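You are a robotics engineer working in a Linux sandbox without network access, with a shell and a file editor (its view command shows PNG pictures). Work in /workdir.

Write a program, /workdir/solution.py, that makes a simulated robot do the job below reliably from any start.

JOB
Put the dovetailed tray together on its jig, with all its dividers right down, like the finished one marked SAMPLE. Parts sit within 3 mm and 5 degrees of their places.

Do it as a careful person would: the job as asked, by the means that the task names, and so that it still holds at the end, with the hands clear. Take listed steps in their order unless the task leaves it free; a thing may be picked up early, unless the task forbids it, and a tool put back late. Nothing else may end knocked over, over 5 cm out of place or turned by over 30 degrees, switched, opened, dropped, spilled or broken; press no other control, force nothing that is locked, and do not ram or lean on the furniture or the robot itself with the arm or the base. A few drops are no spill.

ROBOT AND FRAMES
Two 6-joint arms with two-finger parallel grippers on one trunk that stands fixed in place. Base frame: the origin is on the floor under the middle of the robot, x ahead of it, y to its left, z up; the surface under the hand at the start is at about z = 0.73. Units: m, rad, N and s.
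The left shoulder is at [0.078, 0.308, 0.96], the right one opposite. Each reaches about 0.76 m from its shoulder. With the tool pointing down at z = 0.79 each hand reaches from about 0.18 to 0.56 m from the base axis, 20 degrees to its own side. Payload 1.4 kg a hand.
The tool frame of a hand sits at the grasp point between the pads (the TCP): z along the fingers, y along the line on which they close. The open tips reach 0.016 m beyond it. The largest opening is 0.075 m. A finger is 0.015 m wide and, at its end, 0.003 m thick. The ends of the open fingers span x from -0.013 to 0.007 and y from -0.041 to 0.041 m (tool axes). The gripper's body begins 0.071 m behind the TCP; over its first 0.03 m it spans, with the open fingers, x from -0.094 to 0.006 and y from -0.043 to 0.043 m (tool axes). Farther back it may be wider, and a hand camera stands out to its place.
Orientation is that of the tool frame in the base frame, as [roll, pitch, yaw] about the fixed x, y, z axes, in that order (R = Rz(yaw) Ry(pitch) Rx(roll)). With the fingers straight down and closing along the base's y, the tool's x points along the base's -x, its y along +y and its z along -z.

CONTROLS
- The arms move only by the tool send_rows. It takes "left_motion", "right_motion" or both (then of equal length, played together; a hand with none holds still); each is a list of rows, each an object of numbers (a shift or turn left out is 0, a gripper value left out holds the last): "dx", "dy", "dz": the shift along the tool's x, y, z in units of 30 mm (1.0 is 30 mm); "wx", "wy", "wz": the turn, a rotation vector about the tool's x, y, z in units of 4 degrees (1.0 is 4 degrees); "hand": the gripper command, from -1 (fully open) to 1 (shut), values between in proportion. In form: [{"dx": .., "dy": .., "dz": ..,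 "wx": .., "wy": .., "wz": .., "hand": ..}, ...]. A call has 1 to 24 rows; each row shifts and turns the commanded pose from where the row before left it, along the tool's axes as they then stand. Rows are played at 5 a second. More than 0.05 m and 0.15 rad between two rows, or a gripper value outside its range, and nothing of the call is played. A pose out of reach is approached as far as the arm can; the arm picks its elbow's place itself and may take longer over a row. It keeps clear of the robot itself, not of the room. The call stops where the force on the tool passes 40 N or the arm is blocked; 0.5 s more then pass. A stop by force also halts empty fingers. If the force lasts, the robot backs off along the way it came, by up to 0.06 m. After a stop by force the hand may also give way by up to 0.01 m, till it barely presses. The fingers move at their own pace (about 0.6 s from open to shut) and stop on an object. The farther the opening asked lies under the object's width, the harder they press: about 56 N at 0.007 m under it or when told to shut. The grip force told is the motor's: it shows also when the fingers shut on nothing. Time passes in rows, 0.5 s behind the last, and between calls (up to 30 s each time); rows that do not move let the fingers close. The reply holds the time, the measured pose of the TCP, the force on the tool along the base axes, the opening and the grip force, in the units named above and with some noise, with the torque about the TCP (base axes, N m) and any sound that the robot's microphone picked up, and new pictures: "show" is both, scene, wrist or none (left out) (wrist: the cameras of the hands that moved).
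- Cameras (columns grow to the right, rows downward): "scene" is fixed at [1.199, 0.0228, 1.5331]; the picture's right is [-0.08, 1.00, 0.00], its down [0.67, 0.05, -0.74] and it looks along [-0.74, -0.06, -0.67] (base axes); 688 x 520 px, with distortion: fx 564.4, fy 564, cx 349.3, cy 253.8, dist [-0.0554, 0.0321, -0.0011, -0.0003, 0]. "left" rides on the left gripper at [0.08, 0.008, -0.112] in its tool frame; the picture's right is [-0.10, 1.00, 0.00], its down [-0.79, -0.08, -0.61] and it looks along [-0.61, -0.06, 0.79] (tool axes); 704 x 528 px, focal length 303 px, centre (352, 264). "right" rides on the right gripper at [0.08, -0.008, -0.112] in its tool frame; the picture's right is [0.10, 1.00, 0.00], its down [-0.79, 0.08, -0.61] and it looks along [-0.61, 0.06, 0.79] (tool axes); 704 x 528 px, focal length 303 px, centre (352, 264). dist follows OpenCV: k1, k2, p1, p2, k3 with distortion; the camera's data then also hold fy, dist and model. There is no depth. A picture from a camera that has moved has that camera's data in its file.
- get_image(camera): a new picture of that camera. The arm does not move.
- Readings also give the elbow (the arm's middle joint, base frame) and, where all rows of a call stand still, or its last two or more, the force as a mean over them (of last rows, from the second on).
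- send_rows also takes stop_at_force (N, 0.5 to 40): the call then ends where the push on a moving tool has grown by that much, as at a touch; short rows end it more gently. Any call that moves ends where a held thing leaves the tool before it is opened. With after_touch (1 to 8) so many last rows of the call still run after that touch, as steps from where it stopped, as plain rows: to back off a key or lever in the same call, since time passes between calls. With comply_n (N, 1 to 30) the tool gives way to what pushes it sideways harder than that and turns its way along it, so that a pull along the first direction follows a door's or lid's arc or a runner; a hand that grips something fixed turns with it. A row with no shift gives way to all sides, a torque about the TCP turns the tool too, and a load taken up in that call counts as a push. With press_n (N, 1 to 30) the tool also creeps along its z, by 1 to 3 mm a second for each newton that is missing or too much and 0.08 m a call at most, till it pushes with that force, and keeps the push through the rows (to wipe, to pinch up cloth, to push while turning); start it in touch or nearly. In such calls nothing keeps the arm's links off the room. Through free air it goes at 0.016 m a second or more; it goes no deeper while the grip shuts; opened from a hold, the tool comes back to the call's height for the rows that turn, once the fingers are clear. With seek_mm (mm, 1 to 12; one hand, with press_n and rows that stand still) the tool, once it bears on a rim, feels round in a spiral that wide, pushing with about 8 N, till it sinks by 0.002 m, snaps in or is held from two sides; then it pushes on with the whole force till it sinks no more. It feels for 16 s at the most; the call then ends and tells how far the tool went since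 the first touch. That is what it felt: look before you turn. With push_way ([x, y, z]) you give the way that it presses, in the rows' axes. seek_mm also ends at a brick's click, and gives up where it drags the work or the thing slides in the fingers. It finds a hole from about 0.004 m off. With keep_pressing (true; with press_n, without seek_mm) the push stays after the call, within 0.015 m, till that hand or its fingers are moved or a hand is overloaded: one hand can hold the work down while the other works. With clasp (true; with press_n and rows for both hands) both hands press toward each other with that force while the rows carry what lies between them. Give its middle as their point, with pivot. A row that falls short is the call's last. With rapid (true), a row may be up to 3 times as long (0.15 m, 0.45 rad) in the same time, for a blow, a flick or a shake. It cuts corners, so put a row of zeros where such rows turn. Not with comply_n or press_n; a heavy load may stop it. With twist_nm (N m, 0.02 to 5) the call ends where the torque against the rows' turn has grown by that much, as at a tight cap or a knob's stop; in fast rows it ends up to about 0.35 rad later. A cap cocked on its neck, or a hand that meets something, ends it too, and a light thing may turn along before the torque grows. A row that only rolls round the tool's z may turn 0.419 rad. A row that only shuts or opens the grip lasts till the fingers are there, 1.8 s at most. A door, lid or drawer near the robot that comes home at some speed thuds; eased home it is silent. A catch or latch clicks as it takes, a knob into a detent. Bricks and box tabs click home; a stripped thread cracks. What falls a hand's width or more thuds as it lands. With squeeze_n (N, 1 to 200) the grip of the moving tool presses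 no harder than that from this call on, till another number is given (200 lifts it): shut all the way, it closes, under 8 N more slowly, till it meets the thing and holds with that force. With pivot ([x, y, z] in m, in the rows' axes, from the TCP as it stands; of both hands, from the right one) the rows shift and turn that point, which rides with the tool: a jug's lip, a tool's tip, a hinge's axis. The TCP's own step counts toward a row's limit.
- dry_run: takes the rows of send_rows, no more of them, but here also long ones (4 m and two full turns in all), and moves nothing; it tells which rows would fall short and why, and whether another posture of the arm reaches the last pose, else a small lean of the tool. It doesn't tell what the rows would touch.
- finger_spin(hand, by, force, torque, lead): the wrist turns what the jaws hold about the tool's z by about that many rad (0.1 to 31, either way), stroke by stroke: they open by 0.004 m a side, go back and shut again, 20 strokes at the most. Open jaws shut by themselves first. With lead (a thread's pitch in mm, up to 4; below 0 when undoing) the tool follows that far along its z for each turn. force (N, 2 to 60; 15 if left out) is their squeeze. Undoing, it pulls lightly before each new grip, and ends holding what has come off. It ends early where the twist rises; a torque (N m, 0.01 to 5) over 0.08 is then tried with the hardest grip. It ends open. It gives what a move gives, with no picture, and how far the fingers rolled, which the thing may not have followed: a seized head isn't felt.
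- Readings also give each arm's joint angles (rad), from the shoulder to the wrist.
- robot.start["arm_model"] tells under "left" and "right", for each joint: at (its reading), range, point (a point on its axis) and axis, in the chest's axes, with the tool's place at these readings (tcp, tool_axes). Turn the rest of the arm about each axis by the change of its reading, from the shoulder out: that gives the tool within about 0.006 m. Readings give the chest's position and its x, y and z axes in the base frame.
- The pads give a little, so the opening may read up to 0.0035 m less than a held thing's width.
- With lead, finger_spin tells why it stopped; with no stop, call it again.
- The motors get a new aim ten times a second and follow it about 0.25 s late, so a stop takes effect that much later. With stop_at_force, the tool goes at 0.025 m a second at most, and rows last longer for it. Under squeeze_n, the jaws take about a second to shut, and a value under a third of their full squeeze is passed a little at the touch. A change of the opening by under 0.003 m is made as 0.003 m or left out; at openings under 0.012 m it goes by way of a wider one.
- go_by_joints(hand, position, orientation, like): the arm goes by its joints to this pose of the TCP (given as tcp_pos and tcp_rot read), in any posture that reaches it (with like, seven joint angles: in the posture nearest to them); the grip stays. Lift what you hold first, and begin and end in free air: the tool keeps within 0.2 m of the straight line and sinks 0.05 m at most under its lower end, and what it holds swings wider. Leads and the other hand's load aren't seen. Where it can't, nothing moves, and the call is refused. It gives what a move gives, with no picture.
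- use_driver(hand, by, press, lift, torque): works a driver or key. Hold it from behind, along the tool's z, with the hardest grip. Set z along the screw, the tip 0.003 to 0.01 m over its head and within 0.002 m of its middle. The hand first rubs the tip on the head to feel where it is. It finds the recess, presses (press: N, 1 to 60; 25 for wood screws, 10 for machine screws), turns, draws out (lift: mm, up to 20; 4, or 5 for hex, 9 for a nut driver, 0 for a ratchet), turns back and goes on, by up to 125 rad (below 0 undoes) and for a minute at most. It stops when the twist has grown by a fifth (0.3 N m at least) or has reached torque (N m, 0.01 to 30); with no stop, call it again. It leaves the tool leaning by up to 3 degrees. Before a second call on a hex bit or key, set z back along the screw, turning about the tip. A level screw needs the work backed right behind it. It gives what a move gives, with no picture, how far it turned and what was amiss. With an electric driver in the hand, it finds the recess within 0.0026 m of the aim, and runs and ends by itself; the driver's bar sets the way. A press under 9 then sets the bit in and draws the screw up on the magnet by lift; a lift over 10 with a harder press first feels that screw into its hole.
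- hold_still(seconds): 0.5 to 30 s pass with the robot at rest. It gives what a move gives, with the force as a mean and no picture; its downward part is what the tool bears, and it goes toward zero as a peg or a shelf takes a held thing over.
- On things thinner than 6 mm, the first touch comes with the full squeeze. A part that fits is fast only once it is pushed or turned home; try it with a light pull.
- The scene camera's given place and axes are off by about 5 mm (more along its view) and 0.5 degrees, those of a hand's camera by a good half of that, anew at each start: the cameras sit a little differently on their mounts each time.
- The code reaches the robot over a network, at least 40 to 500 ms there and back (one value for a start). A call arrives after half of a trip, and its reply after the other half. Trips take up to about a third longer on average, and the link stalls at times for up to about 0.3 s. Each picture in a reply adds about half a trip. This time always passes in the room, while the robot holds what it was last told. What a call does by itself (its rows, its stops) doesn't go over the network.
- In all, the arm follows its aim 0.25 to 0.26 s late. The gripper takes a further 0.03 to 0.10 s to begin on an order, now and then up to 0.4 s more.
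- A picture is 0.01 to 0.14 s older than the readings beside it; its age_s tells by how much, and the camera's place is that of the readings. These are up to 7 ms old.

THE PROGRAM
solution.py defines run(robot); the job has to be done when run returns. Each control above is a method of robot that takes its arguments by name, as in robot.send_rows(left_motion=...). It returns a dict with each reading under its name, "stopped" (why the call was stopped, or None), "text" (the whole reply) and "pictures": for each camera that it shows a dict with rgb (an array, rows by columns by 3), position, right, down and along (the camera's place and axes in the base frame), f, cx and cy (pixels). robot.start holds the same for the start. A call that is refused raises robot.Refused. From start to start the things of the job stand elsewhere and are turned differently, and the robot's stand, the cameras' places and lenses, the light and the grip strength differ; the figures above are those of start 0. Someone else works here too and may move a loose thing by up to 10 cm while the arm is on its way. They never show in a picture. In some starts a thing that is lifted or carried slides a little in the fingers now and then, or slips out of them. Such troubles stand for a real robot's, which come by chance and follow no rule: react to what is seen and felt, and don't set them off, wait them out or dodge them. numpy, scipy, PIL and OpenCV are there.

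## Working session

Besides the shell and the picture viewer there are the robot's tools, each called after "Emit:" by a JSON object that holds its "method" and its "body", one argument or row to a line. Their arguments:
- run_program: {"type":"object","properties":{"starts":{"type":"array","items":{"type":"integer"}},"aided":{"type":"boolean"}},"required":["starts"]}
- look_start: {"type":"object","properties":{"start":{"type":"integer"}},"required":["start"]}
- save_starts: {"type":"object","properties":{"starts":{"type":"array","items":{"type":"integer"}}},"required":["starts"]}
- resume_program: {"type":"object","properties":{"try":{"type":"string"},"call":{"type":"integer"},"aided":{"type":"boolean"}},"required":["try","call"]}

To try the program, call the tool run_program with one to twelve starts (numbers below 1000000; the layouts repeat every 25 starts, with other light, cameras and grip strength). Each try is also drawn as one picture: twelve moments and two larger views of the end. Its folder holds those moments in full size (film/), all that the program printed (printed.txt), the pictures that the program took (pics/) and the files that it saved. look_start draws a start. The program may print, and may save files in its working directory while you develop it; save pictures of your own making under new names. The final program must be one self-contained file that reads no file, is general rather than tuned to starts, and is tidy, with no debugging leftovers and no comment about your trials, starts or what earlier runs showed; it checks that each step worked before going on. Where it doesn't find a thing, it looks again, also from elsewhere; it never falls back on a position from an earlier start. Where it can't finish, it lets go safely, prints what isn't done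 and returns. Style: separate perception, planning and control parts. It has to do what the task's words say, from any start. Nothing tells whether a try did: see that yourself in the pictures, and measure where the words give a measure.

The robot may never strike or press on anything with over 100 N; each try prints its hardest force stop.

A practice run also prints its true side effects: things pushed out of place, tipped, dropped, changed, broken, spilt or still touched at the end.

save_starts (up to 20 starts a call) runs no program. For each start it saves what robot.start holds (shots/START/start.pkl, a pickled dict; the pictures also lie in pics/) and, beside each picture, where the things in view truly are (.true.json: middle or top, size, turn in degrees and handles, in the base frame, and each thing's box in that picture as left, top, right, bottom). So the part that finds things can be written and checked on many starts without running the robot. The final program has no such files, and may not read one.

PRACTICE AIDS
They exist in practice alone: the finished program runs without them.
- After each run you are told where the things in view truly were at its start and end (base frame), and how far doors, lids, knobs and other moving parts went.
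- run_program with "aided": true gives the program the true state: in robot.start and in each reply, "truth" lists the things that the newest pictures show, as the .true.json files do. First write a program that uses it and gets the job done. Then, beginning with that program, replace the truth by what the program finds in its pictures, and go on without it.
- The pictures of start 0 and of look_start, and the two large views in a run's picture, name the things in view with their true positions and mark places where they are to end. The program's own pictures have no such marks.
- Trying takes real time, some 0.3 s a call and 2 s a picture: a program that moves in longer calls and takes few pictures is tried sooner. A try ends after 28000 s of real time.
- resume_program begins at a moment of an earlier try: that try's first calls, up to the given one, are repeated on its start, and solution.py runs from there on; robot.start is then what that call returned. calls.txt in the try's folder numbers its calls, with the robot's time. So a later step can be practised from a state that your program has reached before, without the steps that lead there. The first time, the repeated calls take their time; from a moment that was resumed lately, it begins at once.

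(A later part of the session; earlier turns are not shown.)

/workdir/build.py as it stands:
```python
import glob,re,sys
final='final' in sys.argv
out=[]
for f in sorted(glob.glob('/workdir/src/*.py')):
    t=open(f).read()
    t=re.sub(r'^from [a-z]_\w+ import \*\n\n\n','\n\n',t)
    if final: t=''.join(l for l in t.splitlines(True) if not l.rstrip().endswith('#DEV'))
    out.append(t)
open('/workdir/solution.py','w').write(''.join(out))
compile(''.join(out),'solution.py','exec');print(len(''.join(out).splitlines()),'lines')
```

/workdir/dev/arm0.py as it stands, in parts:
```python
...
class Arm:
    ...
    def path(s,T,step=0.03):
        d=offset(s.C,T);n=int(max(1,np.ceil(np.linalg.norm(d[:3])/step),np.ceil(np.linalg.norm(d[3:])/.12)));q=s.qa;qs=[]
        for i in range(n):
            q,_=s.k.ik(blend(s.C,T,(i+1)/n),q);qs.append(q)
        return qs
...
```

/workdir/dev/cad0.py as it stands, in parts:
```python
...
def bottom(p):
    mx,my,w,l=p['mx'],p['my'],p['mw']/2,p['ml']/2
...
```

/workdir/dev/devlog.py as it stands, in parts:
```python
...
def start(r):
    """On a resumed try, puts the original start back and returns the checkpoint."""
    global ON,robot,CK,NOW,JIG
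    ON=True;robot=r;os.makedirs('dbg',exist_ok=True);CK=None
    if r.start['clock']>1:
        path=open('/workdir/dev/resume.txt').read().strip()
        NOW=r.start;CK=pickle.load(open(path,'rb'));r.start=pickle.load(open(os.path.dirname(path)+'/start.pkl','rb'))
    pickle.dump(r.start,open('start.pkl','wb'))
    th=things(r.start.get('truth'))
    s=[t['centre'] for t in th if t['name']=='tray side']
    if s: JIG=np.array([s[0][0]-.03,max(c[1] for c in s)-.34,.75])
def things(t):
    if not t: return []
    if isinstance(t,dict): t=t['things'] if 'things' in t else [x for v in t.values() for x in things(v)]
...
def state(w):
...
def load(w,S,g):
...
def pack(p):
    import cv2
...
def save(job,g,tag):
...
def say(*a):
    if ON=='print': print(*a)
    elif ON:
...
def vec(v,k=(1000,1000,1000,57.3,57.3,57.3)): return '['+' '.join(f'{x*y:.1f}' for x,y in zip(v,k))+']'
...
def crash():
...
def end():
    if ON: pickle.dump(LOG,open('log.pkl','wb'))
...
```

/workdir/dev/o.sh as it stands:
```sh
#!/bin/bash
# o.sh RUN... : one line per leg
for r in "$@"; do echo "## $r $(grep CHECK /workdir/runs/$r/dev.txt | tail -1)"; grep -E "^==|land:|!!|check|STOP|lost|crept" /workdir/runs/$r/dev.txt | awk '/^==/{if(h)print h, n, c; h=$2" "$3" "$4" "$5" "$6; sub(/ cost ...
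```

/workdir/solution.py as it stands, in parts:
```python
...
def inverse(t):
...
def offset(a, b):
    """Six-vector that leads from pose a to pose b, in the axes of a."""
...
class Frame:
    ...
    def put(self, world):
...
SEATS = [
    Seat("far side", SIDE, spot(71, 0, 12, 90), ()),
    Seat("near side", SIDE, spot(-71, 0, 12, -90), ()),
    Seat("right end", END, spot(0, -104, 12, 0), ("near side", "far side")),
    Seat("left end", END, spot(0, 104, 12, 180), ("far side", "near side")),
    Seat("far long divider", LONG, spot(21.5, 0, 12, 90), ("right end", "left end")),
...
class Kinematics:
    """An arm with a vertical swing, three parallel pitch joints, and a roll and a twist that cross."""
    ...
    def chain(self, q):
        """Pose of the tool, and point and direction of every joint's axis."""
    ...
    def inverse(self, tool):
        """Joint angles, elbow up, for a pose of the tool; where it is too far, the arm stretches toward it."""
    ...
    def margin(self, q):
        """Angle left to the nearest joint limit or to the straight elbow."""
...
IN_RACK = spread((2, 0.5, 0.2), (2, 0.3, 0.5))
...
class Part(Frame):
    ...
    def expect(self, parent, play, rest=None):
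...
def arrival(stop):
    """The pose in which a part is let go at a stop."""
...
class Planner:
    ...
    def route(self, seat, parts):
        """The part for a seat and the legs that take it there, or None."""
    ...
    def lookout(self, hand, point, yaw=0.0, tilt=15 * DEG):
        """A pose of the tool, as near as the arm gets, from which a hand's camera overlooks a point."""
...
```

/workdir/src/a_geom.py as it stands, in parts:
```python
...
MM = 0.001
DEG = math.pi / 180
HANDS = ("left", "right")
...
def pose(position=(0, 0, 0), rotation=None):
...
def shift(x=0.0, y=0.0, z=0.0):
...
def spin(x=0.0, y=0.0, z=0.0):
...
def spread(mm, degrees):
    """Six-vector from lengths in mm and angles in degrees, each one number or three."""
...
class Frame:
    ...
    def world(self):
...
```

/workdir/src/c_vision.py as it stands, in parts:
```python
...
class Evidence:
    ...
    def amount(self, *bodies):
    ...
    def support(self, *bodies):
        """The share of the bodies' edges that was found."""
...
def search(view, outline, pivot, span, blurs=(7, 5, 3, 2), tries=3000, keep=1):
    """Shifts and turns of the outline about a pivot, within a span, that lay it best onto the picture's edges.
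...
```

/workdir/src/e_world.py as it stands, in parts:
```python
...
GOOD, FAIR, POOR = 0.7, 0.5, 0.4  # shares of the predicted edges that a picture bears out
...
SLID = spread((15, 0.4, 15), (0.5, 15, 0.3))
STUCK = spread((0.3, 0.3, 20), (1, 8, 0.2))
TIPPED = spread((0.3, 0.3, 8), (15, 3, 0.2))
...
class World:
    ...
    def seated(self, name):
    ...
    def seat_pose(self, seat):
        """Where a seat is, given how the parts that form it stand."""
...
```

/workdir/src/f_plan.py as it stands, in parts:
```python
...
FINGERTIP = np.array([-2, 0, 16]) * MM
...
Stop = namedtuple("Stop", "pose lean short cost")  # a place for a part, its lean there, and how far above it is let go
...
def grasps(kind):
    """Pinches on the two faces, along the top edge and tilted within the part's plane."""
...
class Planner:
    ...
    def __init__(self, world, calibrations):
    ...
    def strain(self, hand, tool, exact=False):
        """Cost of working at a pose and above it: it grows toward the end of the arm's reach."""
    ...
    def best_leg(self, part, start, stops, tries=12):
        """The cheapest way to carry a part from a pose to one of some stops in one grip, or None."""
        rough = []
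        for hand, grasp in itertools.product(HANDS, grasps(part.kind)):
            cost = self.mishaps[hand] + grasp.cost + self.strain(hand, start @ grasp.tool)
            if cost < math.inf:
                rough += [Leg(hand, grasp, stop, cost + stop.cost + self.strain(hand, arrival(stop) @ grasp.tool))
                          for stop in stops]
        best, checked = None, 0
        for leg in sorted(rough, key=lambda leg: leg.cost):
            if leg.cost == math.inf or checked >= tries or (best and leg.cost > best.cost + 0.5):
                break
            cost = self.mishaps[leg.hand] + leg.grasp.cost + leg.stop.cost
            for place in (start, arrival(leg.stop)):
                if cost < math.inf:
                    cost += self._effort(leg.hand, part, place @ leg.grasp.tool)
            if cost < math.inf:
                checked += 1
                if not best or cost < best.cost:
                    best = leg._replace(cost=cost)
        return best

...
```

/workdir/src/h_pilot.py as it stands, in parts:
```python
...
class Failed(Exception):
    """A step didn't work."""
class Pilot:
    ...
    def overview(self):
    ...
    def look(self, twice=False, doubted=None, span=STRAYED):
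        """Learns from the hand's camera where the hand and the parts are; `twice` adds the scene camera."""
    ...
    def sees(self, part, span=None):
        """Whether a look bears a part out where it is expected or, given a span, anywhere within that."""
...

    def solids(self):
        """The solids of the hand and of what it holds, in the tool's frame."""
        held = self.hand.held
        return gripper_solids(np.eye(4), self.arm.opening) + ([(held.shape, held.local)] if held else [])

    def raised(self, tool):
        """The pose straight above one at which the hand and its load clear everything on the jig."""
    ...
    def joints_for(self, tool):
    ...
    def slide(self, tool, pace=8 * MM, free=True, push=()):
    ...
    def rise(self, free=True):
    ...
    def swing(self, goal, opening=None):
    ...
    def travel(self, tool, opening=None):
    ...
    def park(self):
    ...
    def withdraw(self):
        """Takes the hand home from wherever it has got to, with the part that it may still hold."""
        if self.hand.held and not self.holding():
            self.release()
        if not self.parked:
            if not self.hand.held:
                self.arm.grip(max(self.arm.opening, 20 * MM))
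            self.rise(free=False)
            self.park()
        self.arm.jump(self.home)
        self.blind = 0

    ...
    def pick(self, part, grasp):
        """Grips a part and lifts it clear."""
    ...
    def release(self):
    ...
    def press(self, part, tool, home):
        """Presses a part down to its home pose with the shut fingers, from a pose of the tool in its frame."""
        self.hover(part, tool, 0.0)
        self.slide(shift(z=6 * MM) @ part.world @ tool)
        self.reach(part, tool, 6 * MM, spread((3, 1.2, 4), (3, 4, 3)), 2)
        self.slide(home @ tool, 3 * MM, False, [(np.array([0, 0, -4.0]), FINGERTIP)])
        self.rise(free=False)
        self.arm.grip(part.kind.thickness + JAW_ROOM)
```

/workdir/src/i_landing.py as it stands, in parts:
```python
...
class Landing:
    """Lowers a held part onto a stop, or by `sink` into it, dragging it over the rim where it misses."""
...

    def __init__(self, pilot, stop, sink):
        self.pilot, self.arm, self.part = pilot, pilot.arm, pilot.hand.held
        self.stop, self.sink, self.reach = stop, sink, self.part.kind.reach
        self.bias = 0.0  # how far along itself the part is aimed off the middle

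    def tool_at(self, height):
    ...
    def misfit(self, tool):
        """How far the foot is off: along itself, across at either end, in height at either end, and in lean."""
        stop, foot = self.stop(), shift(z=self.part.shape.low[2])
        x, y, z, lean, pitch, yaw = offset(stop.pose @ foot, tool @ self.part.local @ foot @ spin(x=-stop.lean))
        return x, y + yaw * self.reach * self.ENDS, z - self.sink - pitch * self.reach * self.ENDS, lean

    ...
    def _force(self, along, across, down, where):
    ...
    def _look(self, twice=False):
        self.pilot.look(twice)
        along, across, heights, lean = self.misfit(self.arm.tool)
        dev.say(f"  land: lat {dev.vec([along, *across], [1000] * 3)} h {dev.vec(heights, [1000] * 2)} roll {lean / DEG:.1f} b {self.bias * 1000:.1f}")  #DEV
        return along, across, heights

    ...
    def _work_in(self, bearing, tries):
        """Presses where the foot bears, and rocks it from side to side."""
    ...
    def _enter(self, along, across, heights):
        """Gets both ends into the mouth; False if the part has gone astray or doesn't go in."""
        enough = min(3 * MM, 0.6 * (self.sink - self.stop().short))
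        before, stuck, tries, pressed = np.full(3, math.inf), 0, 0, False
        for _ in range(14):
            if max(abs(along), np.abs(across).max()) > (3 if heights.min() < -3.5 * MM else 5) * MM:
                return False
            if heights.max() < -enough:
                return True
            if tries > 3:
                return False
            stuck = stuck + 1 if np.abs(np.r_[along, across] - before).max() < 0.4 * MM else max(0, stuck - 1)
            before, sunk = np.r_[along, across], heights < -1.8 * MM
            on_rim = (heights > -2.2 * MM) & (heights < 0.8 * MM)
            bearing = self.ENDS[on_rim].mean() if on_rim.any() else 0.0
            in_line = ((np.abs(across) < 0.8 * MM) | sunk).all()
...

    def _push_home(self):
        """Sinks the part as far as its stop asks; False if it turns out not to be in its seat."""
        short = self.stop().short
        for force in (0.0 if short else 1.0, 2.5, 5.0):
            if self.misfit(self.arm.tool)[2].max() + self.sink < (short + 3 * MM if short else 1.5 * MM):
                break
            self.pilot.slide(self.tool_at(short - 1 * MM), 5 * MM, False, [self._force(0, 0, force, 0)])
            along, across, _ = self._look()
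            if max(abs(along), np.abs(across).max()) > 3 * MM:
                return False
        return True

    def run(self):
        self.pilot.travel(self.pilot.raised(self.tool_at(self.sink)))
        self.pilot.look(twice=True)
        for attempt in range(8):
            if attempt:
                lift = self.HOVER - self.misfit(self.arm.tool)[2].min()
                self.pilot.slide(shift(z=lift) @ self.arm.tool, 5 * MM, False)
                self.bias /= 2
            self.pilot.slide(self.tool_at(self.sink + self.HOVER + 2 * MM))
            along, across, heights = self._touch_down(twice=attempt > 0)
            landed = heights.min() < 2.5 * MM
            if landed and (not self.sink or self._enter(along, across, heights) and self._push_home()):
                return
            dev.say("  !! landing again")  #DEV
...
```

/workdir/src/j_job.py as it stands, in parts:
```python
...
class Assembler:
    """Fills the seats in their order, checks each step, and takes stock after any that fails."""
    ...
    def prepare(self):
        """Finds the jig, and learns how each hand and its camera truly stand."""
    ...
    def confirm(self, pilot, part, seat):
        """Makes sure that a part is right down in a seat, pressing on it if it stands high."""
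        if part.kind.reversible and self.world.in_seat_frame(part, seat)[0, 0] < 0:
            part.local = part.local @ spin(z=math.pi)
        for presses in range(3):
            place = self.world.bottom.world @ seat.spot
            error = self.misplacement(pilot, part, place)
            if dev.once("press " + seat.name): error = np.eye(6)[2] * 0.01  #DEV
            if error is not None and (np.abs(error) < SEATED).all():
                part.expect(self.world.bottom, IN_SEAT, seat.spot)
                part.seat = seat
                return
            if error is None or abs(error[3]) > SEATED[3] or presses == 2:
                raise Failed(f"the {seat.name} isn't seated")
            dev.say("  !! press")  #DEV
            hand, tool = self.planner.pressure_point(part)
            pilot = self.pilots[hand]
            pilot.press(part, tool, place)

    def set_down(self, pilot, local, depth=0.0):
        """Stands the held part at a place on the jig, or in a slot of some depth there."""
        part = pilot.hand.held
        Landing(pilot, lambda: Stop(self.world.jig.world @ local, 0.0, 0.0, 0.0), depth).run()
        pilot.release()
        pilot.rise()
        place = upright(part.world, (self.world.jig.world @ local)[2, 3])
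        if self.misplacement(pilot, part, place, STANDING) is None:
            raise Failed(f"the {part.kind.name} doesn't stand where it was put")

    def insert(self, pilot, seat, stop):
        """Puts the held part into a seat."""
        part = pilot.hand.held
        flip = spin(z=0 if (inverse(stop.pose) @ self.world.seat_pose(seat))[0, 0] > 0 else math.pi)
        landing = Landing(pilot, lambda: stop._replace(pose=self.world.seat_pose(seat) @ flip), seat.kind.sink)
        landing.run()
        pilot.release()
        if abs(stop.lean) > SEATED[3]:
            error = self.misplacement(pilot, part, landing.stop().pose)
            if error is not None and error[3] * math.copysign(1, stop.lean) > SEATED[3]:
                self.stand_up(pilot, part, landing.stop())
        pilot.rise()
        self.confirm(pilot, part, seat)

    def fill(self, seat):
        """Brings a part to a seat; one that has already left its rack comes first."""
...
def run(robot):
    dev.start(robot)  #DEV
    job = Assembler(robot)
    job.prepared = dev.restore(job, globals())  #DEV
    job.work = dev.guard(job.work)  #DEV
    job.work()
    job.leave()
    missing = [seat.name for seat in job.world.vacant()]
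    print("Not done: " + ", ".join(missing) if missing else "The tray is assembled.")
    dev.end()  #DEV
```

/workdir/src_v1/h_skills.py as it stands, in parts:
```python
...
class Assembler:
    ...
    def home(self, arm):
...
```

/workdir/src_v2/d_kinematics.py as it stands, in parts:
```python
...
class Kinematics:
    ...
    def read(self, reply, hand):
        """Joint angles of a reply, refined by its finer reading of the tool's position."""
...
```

View /workdir/pics/a.png

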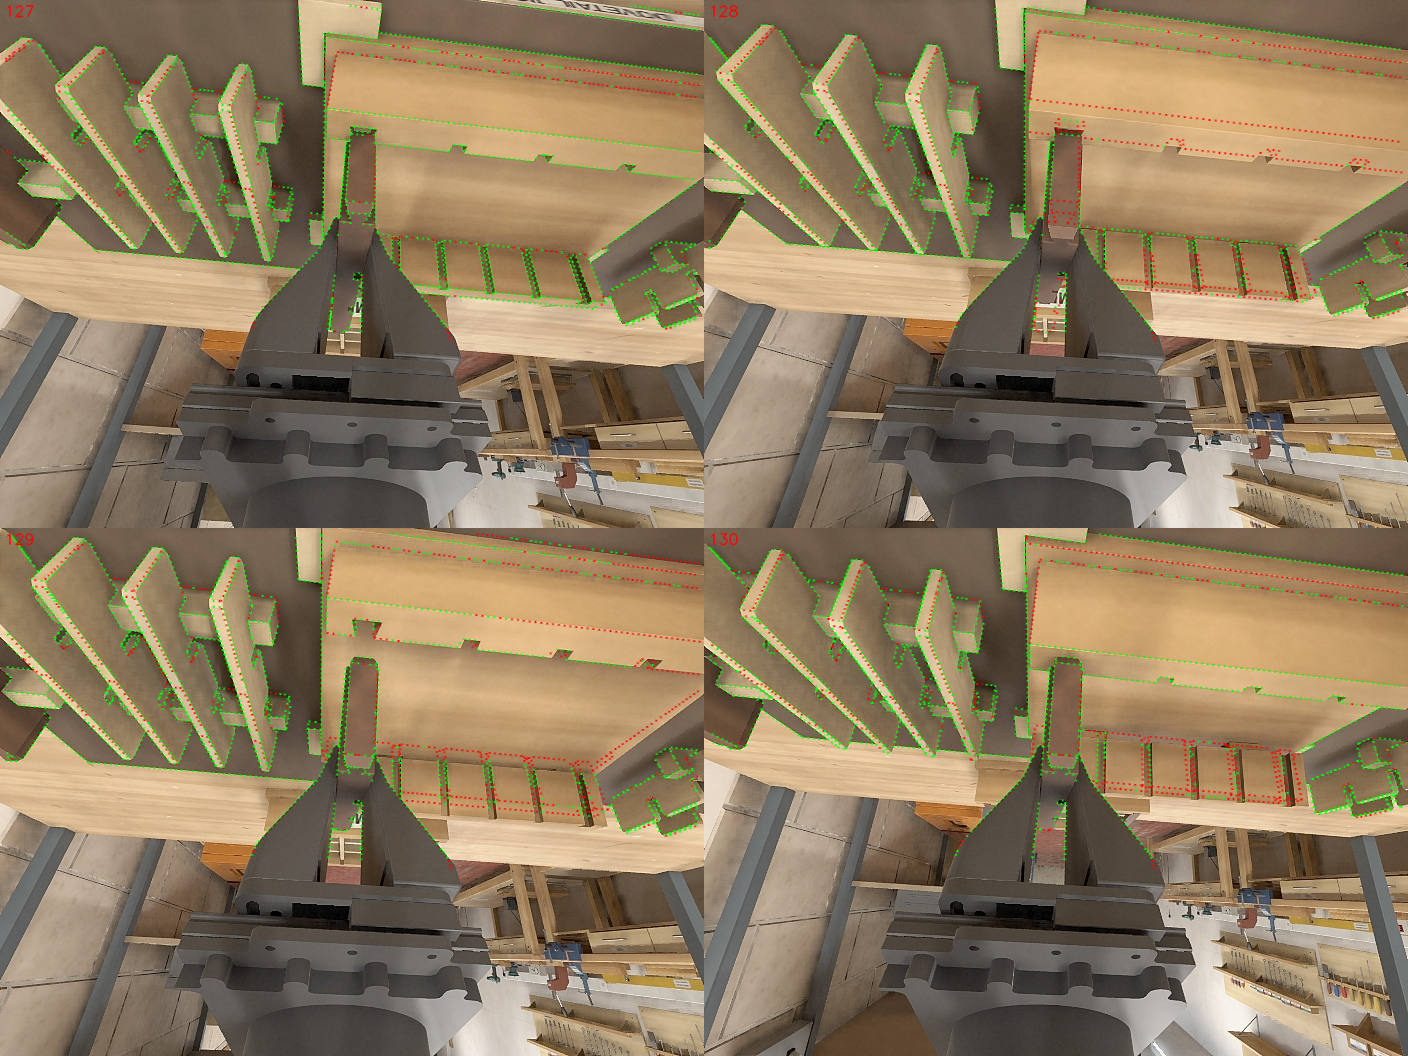

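```bash
cd /workdir && cp -r src src_v3 && python - <<'E'
import re
def sub(f,a,b):
    t=open(f).read();assert t.count(a)==1,(f,a,t.count(a));open(f,'w').write(t.replace(a,b))
f='src/i_landing.py'
sub(f,'''    def __init__(self, pilot, stop, sink):
        self.pilot, self.arm, self.part = pilot, pilot.arm, pilot.hand.held
        self.stop, self.sink, self.reach = stop, sink, self.part.kind.reach
''','''    def __init__(self, pilot, stop, sink, hosts=(), slack=0.0):
        self.pilot, self.arm, self.part = pilot, pilot.arm, pilot.hand.held
        self.stop, self.sink, self.reach = stop, sink, self.part.kind.reach
        self.hosts, self.slack = hosts, slack  # the parts that form the mouth, and the room along it
''')
sub(f,'''        return x, y + yaw''','''        x -= np.clip(x, -self.slack, self.slack)
        return x, y + yaw''')
sub(f,'''        self.pilot.look(twice)
        along, across, heights, lean = self.misfit(self.arm.tool)
''','''        evidence = self.pilot.look(twice)
        along, across, heights, lean = self.misfit(self.arm.tool)
        if twice and heights.min() > 3 * MM and any(self.pilot.misses(host, evidence) for host in self.hosts):
            raise Failed("a part has left its seat")
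''')
sub(f,'''            if max(abs(along), np.abs(across).max()) > (3 if heights.min() < -3.5 * MM else 5) * MM:
                return False
''','''            if abs(along) > 5 * MM or np.abs(across).max() > (3 if heights.min() < -3.5 * MM else 5) * MM:
                return False
''')
t=open(f).read()
a=t.index('    def _push_home');b=t.index('    def run')
t=t[:a]+'''    def _push_home(self):
        """Sinks the part as far as its stop asks, in strokes too short to wedge it; False if it isn't in its seat.

        One that binds on the way is left there, as pulling it up would take its hosts along.
        """
        short, setbacks = self.stop().short, 0
        along, across, heights, _ = self.misfit(self.arm.tool)
        while setbacks < 4:
            left, centred = heights.max() + self.sink, abs(along) < 2 * MM
            if left < (short + 3 * MM if short else 1.5 * MM):
                return True
            goal = max(short - 1 * MM, left - (6 * MM - heights.max() if centred else 2 * MM))
            force = 1 + 1.3 * setbacks if goal < 0 else 0.0
            self.pilot.slide(self.tool_at(goal), 5 * MM, False, [self._force(0, 0, force, 0)])
            along, across, heights = self._look(twice=setbacks > 0)
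            if abs(along) > 6 * MM or np.abs(across).max() > 3 * MM:
                return False
            stalled = left - heights.max() - self.sink < 0.4 * (left - goal)
            setbacks += stalled or not centred
            if stalled and centred and goal > 0 and abs(along) < 2 * MM:
                self._work_in(self.ENDS[heights.argmax()] / 2, setbacks)
                along, across, heights = self._look()
        return heights.max() < -4.5 * MM

'''+t[b:]
open(f,'w').write(t)
f='src/h_pilot.py'
sub(f,'''    def solids(self):''','''    def misses(self, part, evidence):
        """Whether a look had a good view of a part's place and didn't show it there, nor does a closer search."""
        doubtful = evidence and evidence.amount(part) > 50 and evidence.support(part) < FAIR
        return doubtful and not self.sees(part, TIPPED)

    def solids(self):''')
sub(f,'''        self.slide(home @ tool, 3 * MM, False, [(np.array([0, 0, -4.0]), FINGERTIP)])
''','''        rest = max(0.0, part.world[2, 3] - home[2, 3] - 12 * MM)
        self.slide(shift(z=rest) @ home @ tool, 3 * MM, False, [(np.array([0, 0, 0 if rest else -4.0]), FINGERTIP)])
''')
sub(f,'''"""Presses a part down to its home pose with''','''"""Presses a part down toward its home pose with''')
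sub('src/e_world.py','STUCK = spread((0.3, 0.3, 20), (1, 8, 0.2))','STUCK = spread((0.3, 0.3, 44), (1, 8, 0.2))')
f='src/f_plan.py'
sub(f,'''        for hand, grasp in itertools.product(HANDS, grasps(part.kind)):
            tool = shift(grasp.tool[0, 3], 0, part.kind.height) @ pose(rotation=grasp.tool[:3, :3]) @ shift(*-FINGERTIP)
            choices.append((grasp.cost + self.strain(hand, part.world @ tool), hand, tool))
''','''        for hand, grasp, lean in itertools.product(HANDS, grasps(part.kind), (0, -15, 15, -30, 30)):
            tip = shift(grasp.tool[0, 3], 0, part.kind.height) @ spin(x=lean * DEG)
            tool = tip @ pose(rotation=grasp.tool[:3, :3]) @ shift(*-FINGERTIP)
            cost = grasp.cost + (lean / 20) ** 2
            if cost < min((choice[0] for choice in choices), default=math.inf):
                choices.append((cost + self.strain(hand, part.world @ tool, exact=True), hand, tool))
''')
f='src/j_job.py'
sub(f,'''Stop(self.world.jig.world @ local, 0.0, 0.0, 0.0), depth).run()''','''Stop(self.world.jig.world @ local, 0.0, 0.0, 0.0), depth, slack=depth).run()''')
sub(f,'''        landing = Landing(pilot, lambda: stop._replace(pose=self.world.seat_pose(seat) @ flip), seat.kind.sink)
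''','''        hosts = [self.world.seated(name) for name in seat.hosts]
        landing = Landing(pilot, lambda: stop._replace(pose=self.world.seat_pose(seat) @ flip), seat.kind.sink, hosts)
''')
sub(f,'for presses in range(3):','for presses in range(5):')
sub(f,'or presses == 2:','or presses == 4:')
E
python build.py; ls runs/015_start104/pics | head; ls runs/015_start104/pics | grep -c scene.png; python - <<'E'
import pickle,sys
sys.path.insert(0,'/workdir/dev')
D=pickle.load(open('/workdir/runs/016_start121/dbg/131.pkl','rb'))
for t in D['truth']: print(t)
E
```

```text
1936 lines
000_left.json
000_left.png
000_right.json
000_right.png
000_scene.json
000_scene.png
003_scene.json
003_scene.png
005_left.json
005_left.png
40
{'name': 'tray side', 'centre': [0.642, 0.054, 0.762], 'size': [0.24, 0.014, 0.056], 'yaw': 94.0, 'tilt': 96, 'foot_top_z': [0.75, 0.774]}
{'name': 'tray side', 'centre': [0.459, 0.055, 0.782], 'size': [0.24, 0.014, 0.056], 'yaw': -90.0, 'tilt': 0, 'foot_top_z': [0.754, 0.81]}
{'name': 'tray end', 'centre': [0.531, -0.048, 0.843], 'size': [0.014, 0.142, 0.048], 'yaw': 90.0, 'tilt': 1, 'foot_top_z': [0.818, 0.867]}
{'name': 'tray end', 'centre': [0.53, -0.306, 0.784], 'size': [0.014, 0.142, 0.048], 'yaw': -90.0, 'tilt': 0, 'foot_top_z': [0.76, 0.808]}
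{'name': 'long divider', 'centre': [0.56, 0.299, 0.78], 'size': [0.201, 0.006, 0.04], 'yaw': 0.0, 'tilt': 0, 'foot_top_z': [0.76, 0.8]}
{'name': 'long divider', 'centre': [0.56, 0.255, 0.78], 'size': [0.201, 0.006, 0.04], 'yaw': 0.0, 'tilt': 0, 'foot_top_z': [0.76, 0.8]}
{'name': 'short divider', 'centre': [0.53, -0.113, 0.78], 'size': [0.135, 0.006, 0.04], 'yaw': 0.0, 'tilt': 0, 'foot_top_z': [0.76, 0.8]}
{'name': 'short divider', 'centre': [0.53, -0.149, 0.78], 'size': [0.135, 0.006, 0.04], 'yaw': 0.0, 'tilt': 0, 'foot_top_z': [0.76, 0.8]}
{'name': 'short divider', 'centre': [0.53, -0.185, 0.78], 'size': [0.135, 0.006, 0.04], 'yaw': 0.0, 'tilt': 0, 'foot_top_z': [0.76, 0.8]}
{'name': 'short divider', 'centre': [0.53, -0.221, 0.78], 'size': [0.135, 0.006, 0.04], 'yaw': 0.0, 'tilt': 0, 'foot_top_z': [0.76, 0.8]}
{'name': 'tray bottom', 'centre': [0.53, 0.055, 0.756], 'size': [0.252, 0.168, 0.012], 'yaw': -90.0, 'tilt': 0, 'foot_top_z': [0.75, 0.762]}
{'name': 'dovetail jig board', 'centre': [0.56, 0.055, 0.752], 'size': [0.78, 0.264, 0.044], 'yaw': -90.0, 'tilt': 0, 'foot_top_z': [0.73, 0.774]}
{'name': 'finished sample', 'centre': [0.83, -0.019, 0.76], 'size': [0.252, 0.168, 0.06], 'yaw': -86.0, 'tilt': 0, 'foot_top_z': [0.73, 0.79]}
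```

```bash
cd /workdir && cat >> dev/devlog.py <<'E'
MODE=0;DROP=None;GRIPS=0
def take_mode():
    """Each try of a call takes the next free mode; faults.txt lines are 'MODE fault'."""
    global MODE,FAULTS
    os.makedirs('/workdir/dev/modes',exist_ok=True)
    for MODE in range(99):
        try: os.mkdir(f'/workdir/dev/modes/{MODE}');break
        except FileExistsError: pass
    FAULTS=[l.split(' ',1)[1] for l in FAULTS if l.split(' ')[0] in (str(MODE),'*')]
    say('mode',MODE,os.getcwd(),FAULTS)
def gripped(part):
    """'drop N ROWS': lets the Nth gripped part go after so many rows"""
    global GRIPS,DROP
    GRIPS+=1
    for l in FAULTS:
        if l.startswith(f'drop {GRIPS} '): DROP=int(l.split()[2])
class Tamper:
    def __init__(s,r): s.__dict__['r']=r
    def __getattr__(s,k): return getattr(s.r,k)
    def __setattr__(s,k,v): setattr(s.r,k,v)
    def send_rows(s,**k):
        global DROP
        (key,rows),=k.items()
        if DROP is None or any('hand' in r for r in rows): DROP=None;return s.r.send_rows(**k)
        if DROP>=len(rows): DROP-=len(rows);return s.r.send_rows(**k)
        rows=[dict(r) for r in rows[:DROP+2]];w=WIDTH[key.split('_')[0]]()
        rows[DROP]['hand']=1-2*(w+.005)/.075;DROP=None
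        r=dict(s.r.send_rows(**{key:rows}));r['stopped']='dev drop';return r
WIDTH={}
E
python - <<'E'
def sub(f,a,b):
    t=open(f).read();assert t.count(a)==1,(f,a,t.count(a));open(f,'w').write(t.replace(a,b))
sub('/workdir/dev/devlog.py',"    pickle.dump(r.start,open('start.pkl','wb'))\n","    pickle.dump(r.start,open('start.pkl','wb'));take_mode()\n")
sub('/workdir/dev/devlog.py',"max(c[1] for c in s)-.34,.75])\n","max(c[1] for c in s)-.34,.75])\n    return Tamper(r)\n")
sub('/workdir/src/j_job.py',"    dev.start(robot)  #DEV","    robot = dev.start(robot)  #DEV")
sub('/workdir/src/h_pilot.py',"        self.rise(free=False)\n        self.look(twice=True)\n","        dev.gripped(part); dev.WIDTH[self.name] = lambda: self.arm.opening  #DEV\n        self.rise(free=False)\n        self.look(twice=True)\n")
E
cat > dev/collect.py <<'E'


def run(robot):
    import pickle, random
    robot = dev.start(robot)
    job = Assembler(robot); w = job.world
    try:
        job.prepare()
        keep = (0, 4, 2, 6)[dev.MODE % 4]; random.seed(dev.MODE)
        for seat in SEATS[:keep]:
            dev.save(job, globals(), SEATS.index(seat)); job.fill(seat)
        w.seat_pose = lambda seat: w.bottom.world @ seat.spot
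        if dev.MODE == 0:
            L, R = job.pilots['left'], job.pilots['right']
            L.park(); R.park(); c = shift(w.jig.world[0, 3] - 0.1, 0, 0.93)
            a = c @ shift(x=0.04) @ spin(x=-45 * DEG) @ spin(y=math.pi); b = c @ shift(-0.04, -0.008, 0.008) @ spin(x=45 * DEG) @ spin(y=math.pi)
            if a[1, 2] > 0: dev.say('wrong way')
            L.travel(a @ shift(z=-0.008), 0.05); L.look(); L.slide(a @ shift(z=-0.008)); L.look()
            R.swing(R.joints_for(b @ shift(z=-0.07)), 0.03); R.look()
            for back in (0.05, 0.03, 0.015, 0.0):
                R.slide(b @ shift(z=-back)); dev.say('close', back, dev.vec(offset(b @ shift(z=-back), R.arm.tool)), R.arm.reply['text'][:300]); R.look()
            R.overview()
            for x in (0.015, 0.03):
                R.slide(shift(x=x) @ b); dev.say('closer', x, dev.vec(offset(shift(x=x) @ b, R.arm.tool)), R.arm.reply['text'][:300]); R.look()
            R.overview()
            R.slide(b @ shift(z=-0.07)); R.park(); L.park()
        for seat in SEATS[keep:]:
            for p in job.pilots.values(): p.withdraw()
            before = L0 = job.pilots['left'].overview(); state0 = dev.state(w)
            parts = [p for p in w.parts if p.kind is seat.kind and not p.seat and p.world[2, 3] > 0.5]
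            part, legs = job.planner.route(seat, parts); leg = legs[0]; pilot = job.pilots[leg.hand]
            dev.FAULTS[:] = [f'drop {dev.GRIPS + 1} {random.randint(7, 32)}']
            dev.say('==', seat.name, dev.FAULTS)
            try:
                pilot.pick(part, leg.grasp)
                goal = arrival(leg.stop._replace(short=0.0)) @ inverse(part.local)
                pilot.travel(pilot.raised(shift(z=seat.kind.sink) @ goal))
                dev.DROP = 2
                pilot.slide(shift(z=seat.kind.sink + 0.015) @ goal)
            except job.troubles as t:
                dev.say('!! trouble', t)
            if not pilot.hand.held:
                part.local = shift(z=-1); part.expect(w.jig, IN_RACK)
                continue
            pilot.release(); last = part.world; part.put(shift(0.5, 0, -1)); part.expect(w.jig, IN_RACK)
            for p in job.pilots.values(): p.withdraw()
            after = job.pilots['left'].overview(); shots = []
            for other, yaw in ((False, 0), (True, 0)):
                try:
                    p = job.pilots['left' if (last[1, 3] > 0) != other else 'right']
                    p.travel(job.planner.lookout(p.name, last[:3, 3]), 0.04); p.look()
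                    shots.append((p.name, dev.LAST['picture'], dev.state(w)))
                except job.troubles as t: dev.say('!! trouble', t)
            pickle.dump(dict(before=dev.pack(before), after=dev.pack(after), state0=state0, part=w.parts.index(part), last=last, shots=shots, truth=dev.TRUTH, jig=dev.JIG), open(f'drop_{SEATS.index(seat)}.pkl', 'wb'))
        for p in job.pilots.values(): p.withdraw()
    except Exception: dev.crash()
    dev.end()
E
python build.py && cat dev/collect.py >> solution.py && rm -rf dev/modes && python -c "
import sys;sys.path.insert(0,'/workdir')
from solution import *
c=shift(.4,0,.93);a = c @ shift(x=0.04) @ spin(x=-45 * DEG) @ spin(y=math.pi); b = c @ shift(-0.04, -0.008, 0.008) @ spin(x=45 * DEG) @ spin(y=math.pi)
print(a.round(2),b.round(2))
import pickle;s=pickle.load(open('shots/0/start.pkl','rb'))
for h,t in (('left',a),('right',b)):
    K=Kinematics(s,h);q=K.inverse(t);print(q.round(2),K.margin(q),K.chain(q)[1].round(3))
"
```

```text
1937 lines
[[-1.    0.    0.    0.44]
 [-0.    0.71 -0.71  0.  ]
 [-0.   -0.71 -0.71  0.93]
 [ 0.    0.    0.    1.  ]] [[-1.    0.    0.    0.36]
 [ 0.    0.71  0.71 -0.01]
 [-0.    0.71 -0.71  0.94]
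 [ 0.    0.    0.    1.  ]]
[0.41 0.68 1.32 0.76 0.86 0.55] 0.4647837373509232 [[0.06  0.3   0.919]
 [0.078 0.292 0.96 ]
 [0.232 0.226 1.165]
 [0.459 0.128 1.116]
 [0.518 0.103 1.062]
 [0.484 0.093 1.023]]
[0.47 0.38 1.77 0.57 0.89 0.62] 0.6894745462259166 [[ 0.06  -0.3    0.919]
 [ 0.078 -0.291  0.96 ]
 [ 0.164 -0.247  1.206]
 [ 0.377 -0.139  1.123]
 [ 0.436 -0.109  1.072]
 [ 0.404 -0.101  1.031]]
```

Emit:
{"method": "run_program", "body": {
  "starts": [205,202,208,212],
  "aided": true
}}

```text
start 205: the program ran to its end; ended at 73 s after 48 calls; force stops 0; side effects: none; picture: runs/017_start205/film.png
truly, at the start (base frame, m): tray side middle [0.51, 0.395, 0.78], turned 0.0 degrees; tray side middle [0.51, 0.345, 0.78], turned 0.0 degrees; tray end middle [0.48, -0.261, 0.784], turned -90.0 degrees; tray end middle [0.48, -0.306, 0.784], turned -90.0 degrees; long divider middle [0.51, 0.299, 0.78], turned 0.0 degrees; long divider middle [0.51, 0.255, 0.78], turned 0.0 degrees; short divider middle [0.48, -0.113, 0.78], turned 0.0 degrees; short divider middle [0.48, -0.149, 0.78], turned 0.0 degrees; short divider middle [0.48, -0.185, 0.78], turned 0.0 degrees; short divider middle [0.48, -0.221, 0.78], turned 0.0 degrees
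truly, at the end (base frame, m): tray side middle [0.51, 0.395, 0.78], turned 0.0 degrees; tray side middle [0.404, 0.163, 0.77], turned 30.0 degrees; tray end middle [0.48, -0.261, 0.784], turned -90.0 degrees; tray end middle [0.48, -0.306, 0.784], turned -90.0 degrees; long divider middle [0.51, 0.299, 0.78], turned 0.0 degrees; long divider middle [0.51, 0.255, 0.78], turned 0.0 degrees; short divider middle [0.48, -0.113, 0.78], turned 0.0 degrees; short divider middle [0.48, -0.149, 0.78], turned 0.0 degrees; short divider middle [0.48, -0.185, 0.78], turned 0.0 degrees; short divider middle [0.48, -0.221, 0.78], turned 0.0 degrees; tray bottom middle [0.48, 0.055, 0.756], turned -90.0 degrees; dovetail jig board middle [0.51, 0.055, 0.752], turned -90.0 degrees; finished sample middle [0.785, 0.004, 0.76], turned -89.0 degrees
crash llow
    self.play(aims + aims[-1:], opening)
    ~~~~~~~~~^^^^^^^^^^^^^^^^^^^^^^^^^^^
  File "solution.py", line 1259, in play
    raise Interrupted(self.reply["stopped"])
<run_path>.Interrupted: stopped in row 8 (left hand): the held thing left the tool; the commanded pose is now the measured one

start 202: the program ran to its end; ended at 580 s after 357 calls; force stops 0; side effects: none; picture: runs/017_start202/film.png
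truly, at the start (base frame, m): tray side middle [0.56, 0.345, 0.78], turned 0.0 degrees; tray side middle [0.56, 0.295, 0.78], turned 0.0 degrees; tray end middle [0.53, -0.311, 0.784], turned -90.0 degrees; tray end middle [0.53, -0.356, 0.784], turned -90.0 degrees; long divider middle [0.56, 0.249, 0.78], turned 0.0 degrees; long divider middle [0.56, 0.205, 0.78], turned 0.0 degrees; short divider middle [0.53, -0.163, 0.78], turned 0.0 degrees; short divider middle [0.53, -0.199, 0.78], turned 0.0 degrees; short divider middle [0.53, -0.235, 0.78], turned 0.0 degrees; short divider middle [0.53, -0.271, 0.78], turned 0.0 degrees
truly, at the end (base frame, m): tray side middle [0.458, 0.005, 0.782], turned -90.0 degrees; tray side middle [0.6, 0.005, 0.782], turned 90.0 degrees; tray end middle [0.529, -0.099, 0.786], turned 90.0 degrees; tray end middle [0.529, 0.109, 0.786], turned -90.0 degrees; long divider middle [0.55, 0.005, 0.782], turned -90.0 degrees; long divider middle [0.507, 0.005, 0.782], turned -90.0 degrees; short divider middle [0.531, 0.025, 0.811], turned 0.0 degrees; short divider middle [0.563, -0.13, 0.764], turned -5.0 degrees; short divider middle [0.529, -0.015, 0.782], turned 0.0 degrees; short divider middle [0.53, -0.271, 0.78], turned 0.0 degrees; tray bottom middle [0.529, 0.004, 0.756], turned -90.0 degrees; dovetail jig board middle [0.56, 0.005, 0.752], turned -90.0 degrees; finished sample middle [0.855, 0.105, 0.76], turned -114.0 degrees
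crash )
    ~~~~~~~~~~~~~^^^^^^^^^^^^^^^^^^^^^^^^^^^^^^^^^^^^
  File "solution.py", line 1276, in grip
    self.play([self.aim_for(self.q)] * 2)
    ~~~~~~~~~^^^^^^^^^^^^^^^^^^^^^^^^^^^^
  File "solution.py", line 1259, in play
    raise Interrupted(self.reply["stopped"])
<run_path>.Interrupted: dev drop

start 208: the program ran to its end; ended at 646 s after 360 calls; force stops 0; side effects: none; picture: runs/017_start208/film.png
truly, at the start (base frame, m): tray side middle [0.56, 0.295, 0.78], turned 0.0 degrees; tray side middle [0.56, 0.245, 0.78], turned 0.0 degrees; tray end middle [0.53, -0.361, 0.784], turned -90.0 degrees; tray end middle [0.53, -0.406, 0.784], turned -90.0 degrees; long divider middle [0.56, 0.199, 0.78], turned 0.0 degrees; long divider middle [0.56, 0.155, 0.78], turned 0.0 degrees; short divider middle [0.53, -0.213, 0.78], turned 0.0 degrees; short divider middle [0.53, -0.249, 0.78], turned 0.0 degrees; short divider middle [0.53, -0.285, 0.78], turned 0.0 degrees; short divider middle [0.53, -0.321, 0.78], turned 0.0 degrees
truly, at the end (base frame, m): tray side middle [0.525, 0.13, 0.776], turned -3.0 degrees; tray side middle [0.459, -0.045, 0.782], turned -90.0 degrees; tray end middle [0.428, -0.21, 0.76], turned 179.0 degrees; tray end middle [0.54, -0.381, 0.781], turned -165.0 degrees; long divider middle [0.567, 0.0, 0.765], turned -70.0 degrees; long divider middle [0.558, 0.117, 0.753], turned 1.0 degrees; short divider middle [0.55, 0.008, 0.771], turned 25.0 degrees; short divider middle [0.543, -0.06, 0.769], turned 1.0 degrees; short divider middle [0.532, -0.067, 0.792], turned -2.0 degrees; short divider middle [0.564, -0.189, 0.772], turned -1.0 degrees

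start 212: the program ran to its end; ended at 580 s after 388 calls; force stops 0; side effects: none; picture: runs/017_start212/film.png
truly, at the start (base frame, m): tray side middle [0.51, 0.345, 0.78], turned 0.0 degrees; tray side middle [0.51, 0.295, 0.78], turned 0.0 degrees; tray end middle [0.48, -0.311, 0.784], turned -90.0 degrees; tray end middle [0.48, -0.356, 0.784], turned -90.0 degrees; long divider middle [0.51, 0.249, 0.78], turned 0.0 degrees; long divider middle [0.51, 0.205, 0.78], turned 0.0 degrees; short divider middle [0.48, -0.163, 0.78], turned 0.0 degrees; short divider middle [0.48, -0.199, 0.78], turned 0.0 degrees; short divider middle [0.48, -0.235, 0.78], turned 0.0 degrees; short divider middle [0.48, -0.271, 0.78], turned 0.0 degrees
truly, at the end (base frame, m): tray side middle [0.408, 0.005, 0.782], turned -90.0 degrees; tray side middle [0.55, 0.004, 0.782], turned 90.0 degrees; tray end middle [0.479, -0.1, 0.786], turned 90.0 degrees; tray end middle [0.479, 0.108, 0.786], turned -90.0 degrees; long divider middle [0.468, 0.053, 0.796], turned -62.0 degrees; long divider middle [0.512, 0.205, 0.78], turned 0.0 degrees; short divider middle [0.479, 0.066, 0.824], turned 0.0 degrees; short divider middle [0.48, 0.007, 0.813], turned 0.0 degrees; short divider middle [0.482, -0.236, 0.78], turned 0.0 degrees; short divider middle [0.497, -0.214, 0.782], turned 0.0 degrees
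```

```bash
cd /workdir && for r in runs/017*; do echo "## $r $(ls $r | grep -c drop_)"; grep -E "^mode|^==|STOPPED|trouble|close|CRASH" $r/dev.txt | cut -c1-220; done; dev/o.sh 017_start202 017_start212
```

```text
## runs/017_start202 2
mode 3 /workdir/runs/017_start202 []
== set down left cost 0.0 grasp [-2.9 0.0 34.3 0.0 166.0 0.0] lean 0 short 0.0
== far side right cost 5.9 grasp [-46.5 0.0 33.3 0.0 145.0 0.0] lean -12 short 0.0035
== near side left cost 0.0 grasp [-2.9 0.0 34.3 0.0 166.0 0.0] lean 0 short 0.0
== set down right cost 0.7 grasp [3.0 -0.0 34.6 -179.7 0.0 11.0] lean 0 short 0.0
== right end right cost 0.2 grasp [-2.9 0.0 34.3 0.0 166.0 0.0] lean 0 short 0.0
== left end right cost 3.5 grasp [38.2 -0.0 33.0 -168.1 0.0 64.5] lean 0 short 0.008
== far long divider left cost 1.9 grasp [-46.5 0.0 29.3 0.0 145.0 0.0] lean 0 short 0.0
== near long divider left cost 0.3 grasp [-2.6 0.0 25.6 0.0 152.0 0.0] lean 0 short 0.0
== short divider 1 ['drop 9 14']
STOPPED 0 14 dev drop
!! trouble dev drop
== short divider 2 ['drop 10 25']
STOPPED 0 3 dev drop
!! trouble dev drop
== short divider 3 ['drop 11 24']
STOPPED 0 2 dev drop
!! CRASH Traceback (most recent call last):
## runs/017_start205 0
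mode 2 /workdir/runs/017_start205 []
== set down left cost 0.0 grasp [-2.9 0.0 34.3 0.0 166.0 0.0] lean 0 short 0.0
== far side left cost 2.7 grasp [-2.9 0.0 35.7 -0.0 -166.0 -0.0] lean -3 short 0.0
STOPPED 0 11 stopped in row 8 (left hand): the held thing left the tool; the commanded pose is now the measured one
!! CRASH Traceback (most recent call last):
## runs/017_start208 9
mode 0 /workdir/runs/017_start208 []
close 0.05 [1.2 -2.8 0.0 0.3 0.4 0.5] clock: 46.4
close 0.03 [-1.8 1.4 1.2 -0.1 0.3 -0.0] clock: 48.5
close 0.015 [-1.9 2.7 0.0 -0.4 0.1 -0.2] clock: 50.5
close 0.0 [-2.5 1.2 -0.9 -0.5 -0.2 -0.1] clock: 52.6
closer 0.015 [-3.6 -0.0 -0.5 -0.3 -0.5 -0.5] clock: 54.9
closer 0.03 [0.6 1.4 -0.2 0.1 -0.2 -0.2] clock: 56.9
== far side ['drop 1 19']
STOPPED 0 15 dev drop
!! trouble dev drop
== near side ['drop 2 31']
STOPPED 0 9 dev drop
!! trouble dev drop
== right end ['drop 3 20']
STOPPED 0 23 dev drop
!! trouble dev drop
== left end ['drop 4 8']
STOPPED 0 11 dev drop
!! trouble dev drop
== far long divider ['drop 5 15']
!! trouble the fingers missed the part
== near long divider ['drop 5 23']
STOPPED 0 17 dev drop
!! trouble dev drop
== short divider 1 ['drop 6 22']
STOPPED 0 12 dev drop
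!! trouble dev drop
== short divider 2 ['drop 7 19']
STOPPED 0 10 dev drop
!! trouble dev drop
== short divider 3 ['drop 8 32']
STOPPED 0 3 dev drop
!! trouble dev drop
== short divider 4 ['drop 9 16']
STOPPED 0 10 dev drop
!! trouble dev drop
## runs/017_start212 6
mode 1 /workdir/runs/017_start212 []
== set down left cost 0.0 grasp [-2.9 0.0 34.3 0.0 166.0 0.0] lean 0 short 0.0
== far side right cost 1.2 grasp [-38.5 0.0 33.3 0.0 145.0 0.0] lean -3 short 0.0
== near side left cost 0.0 grasp [-2.9 0.0 34.3 0.0 166.0 0.0] lean 0 short 0.0
== set down right cost 0.8 grasp [3.0 -0.0 35.0 -180.0 0.0 0.0] lean 0 short 0.0
== right end right cost 0.0 grasp [-2.9 0.0 34.3 0.0 166.0 0.0] lean 0 short 0.0
== left end right cost 0.8 grasp [38.5 -0.0 33.3 -171.7 0.0 54.1] lean 0 short 0.0
== far long divider ['drop 7 11']
STOPPED 0 17 dev drop
!! trouble dev drop
== near long divider ['drop 8 25']
STOPPED 0 19 dev drop
!! trouble dev drop
== short divider 1 ['drop 9 32']
STOPPED 0 3 dev drop
!! trouble dev drop
== short divider 2 ['drop 10 31']
STOPPED 0 3 dev drop
!! trouble dev drop
== short divider 3 ['drop 11 9']
STOPPED 0 11 dev drop
!! trouble dev drop
== short divider 4 ['drop 12 15']
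STOPPED 0 10 dev drop
!! trouble dev drop
## 017_start202 CHECKPOINT 5 t=373.1 real=864
down left 2 ;far side right 5 ;near side left 4 M;down right 3 ;right end right 7 ;left end right 7 ;far long left 6 ;near long left 7 ;short 1 ['drop 9 0 |STOPPED 0 14 dev drop |!! trouble dev drop;short 2 ['drop 10 0 |STOPPED 0 3 dev drop |!! trouble dev drop;short 3 ['drop 11 0 |STOPPED 0 2 dev drop |!! CRASH Traceback (most recent call last):
## 017_start212 CHECKPOINT 3 t=223.5 real=429
down left 2 ;far side right 5 M;near side left 4 c;down right 3 M;right end right 6 ;left end right 8 ;far long ['drop 7 0 |STOPPED 0 17 dev drop |!! trouble dev drop;near long ['drop 8 0 |STOPPED 0 19 dev drop |!! trouble dev drop;short 1 ['drop 9 0 |STOPPED 0 3 dev drop |!! trouble dev drop;short 2 ['drop 10 0 |STOPPED 0 3 dev drop |!! trouble dev drop;short 3 ['drop 11 0 |STOPPED 0 11 dev drop |!! trouble dev drop;short 4 ['drop 12 0 |STOPPED 0 10 dev drop |!! trouble dev drop
```

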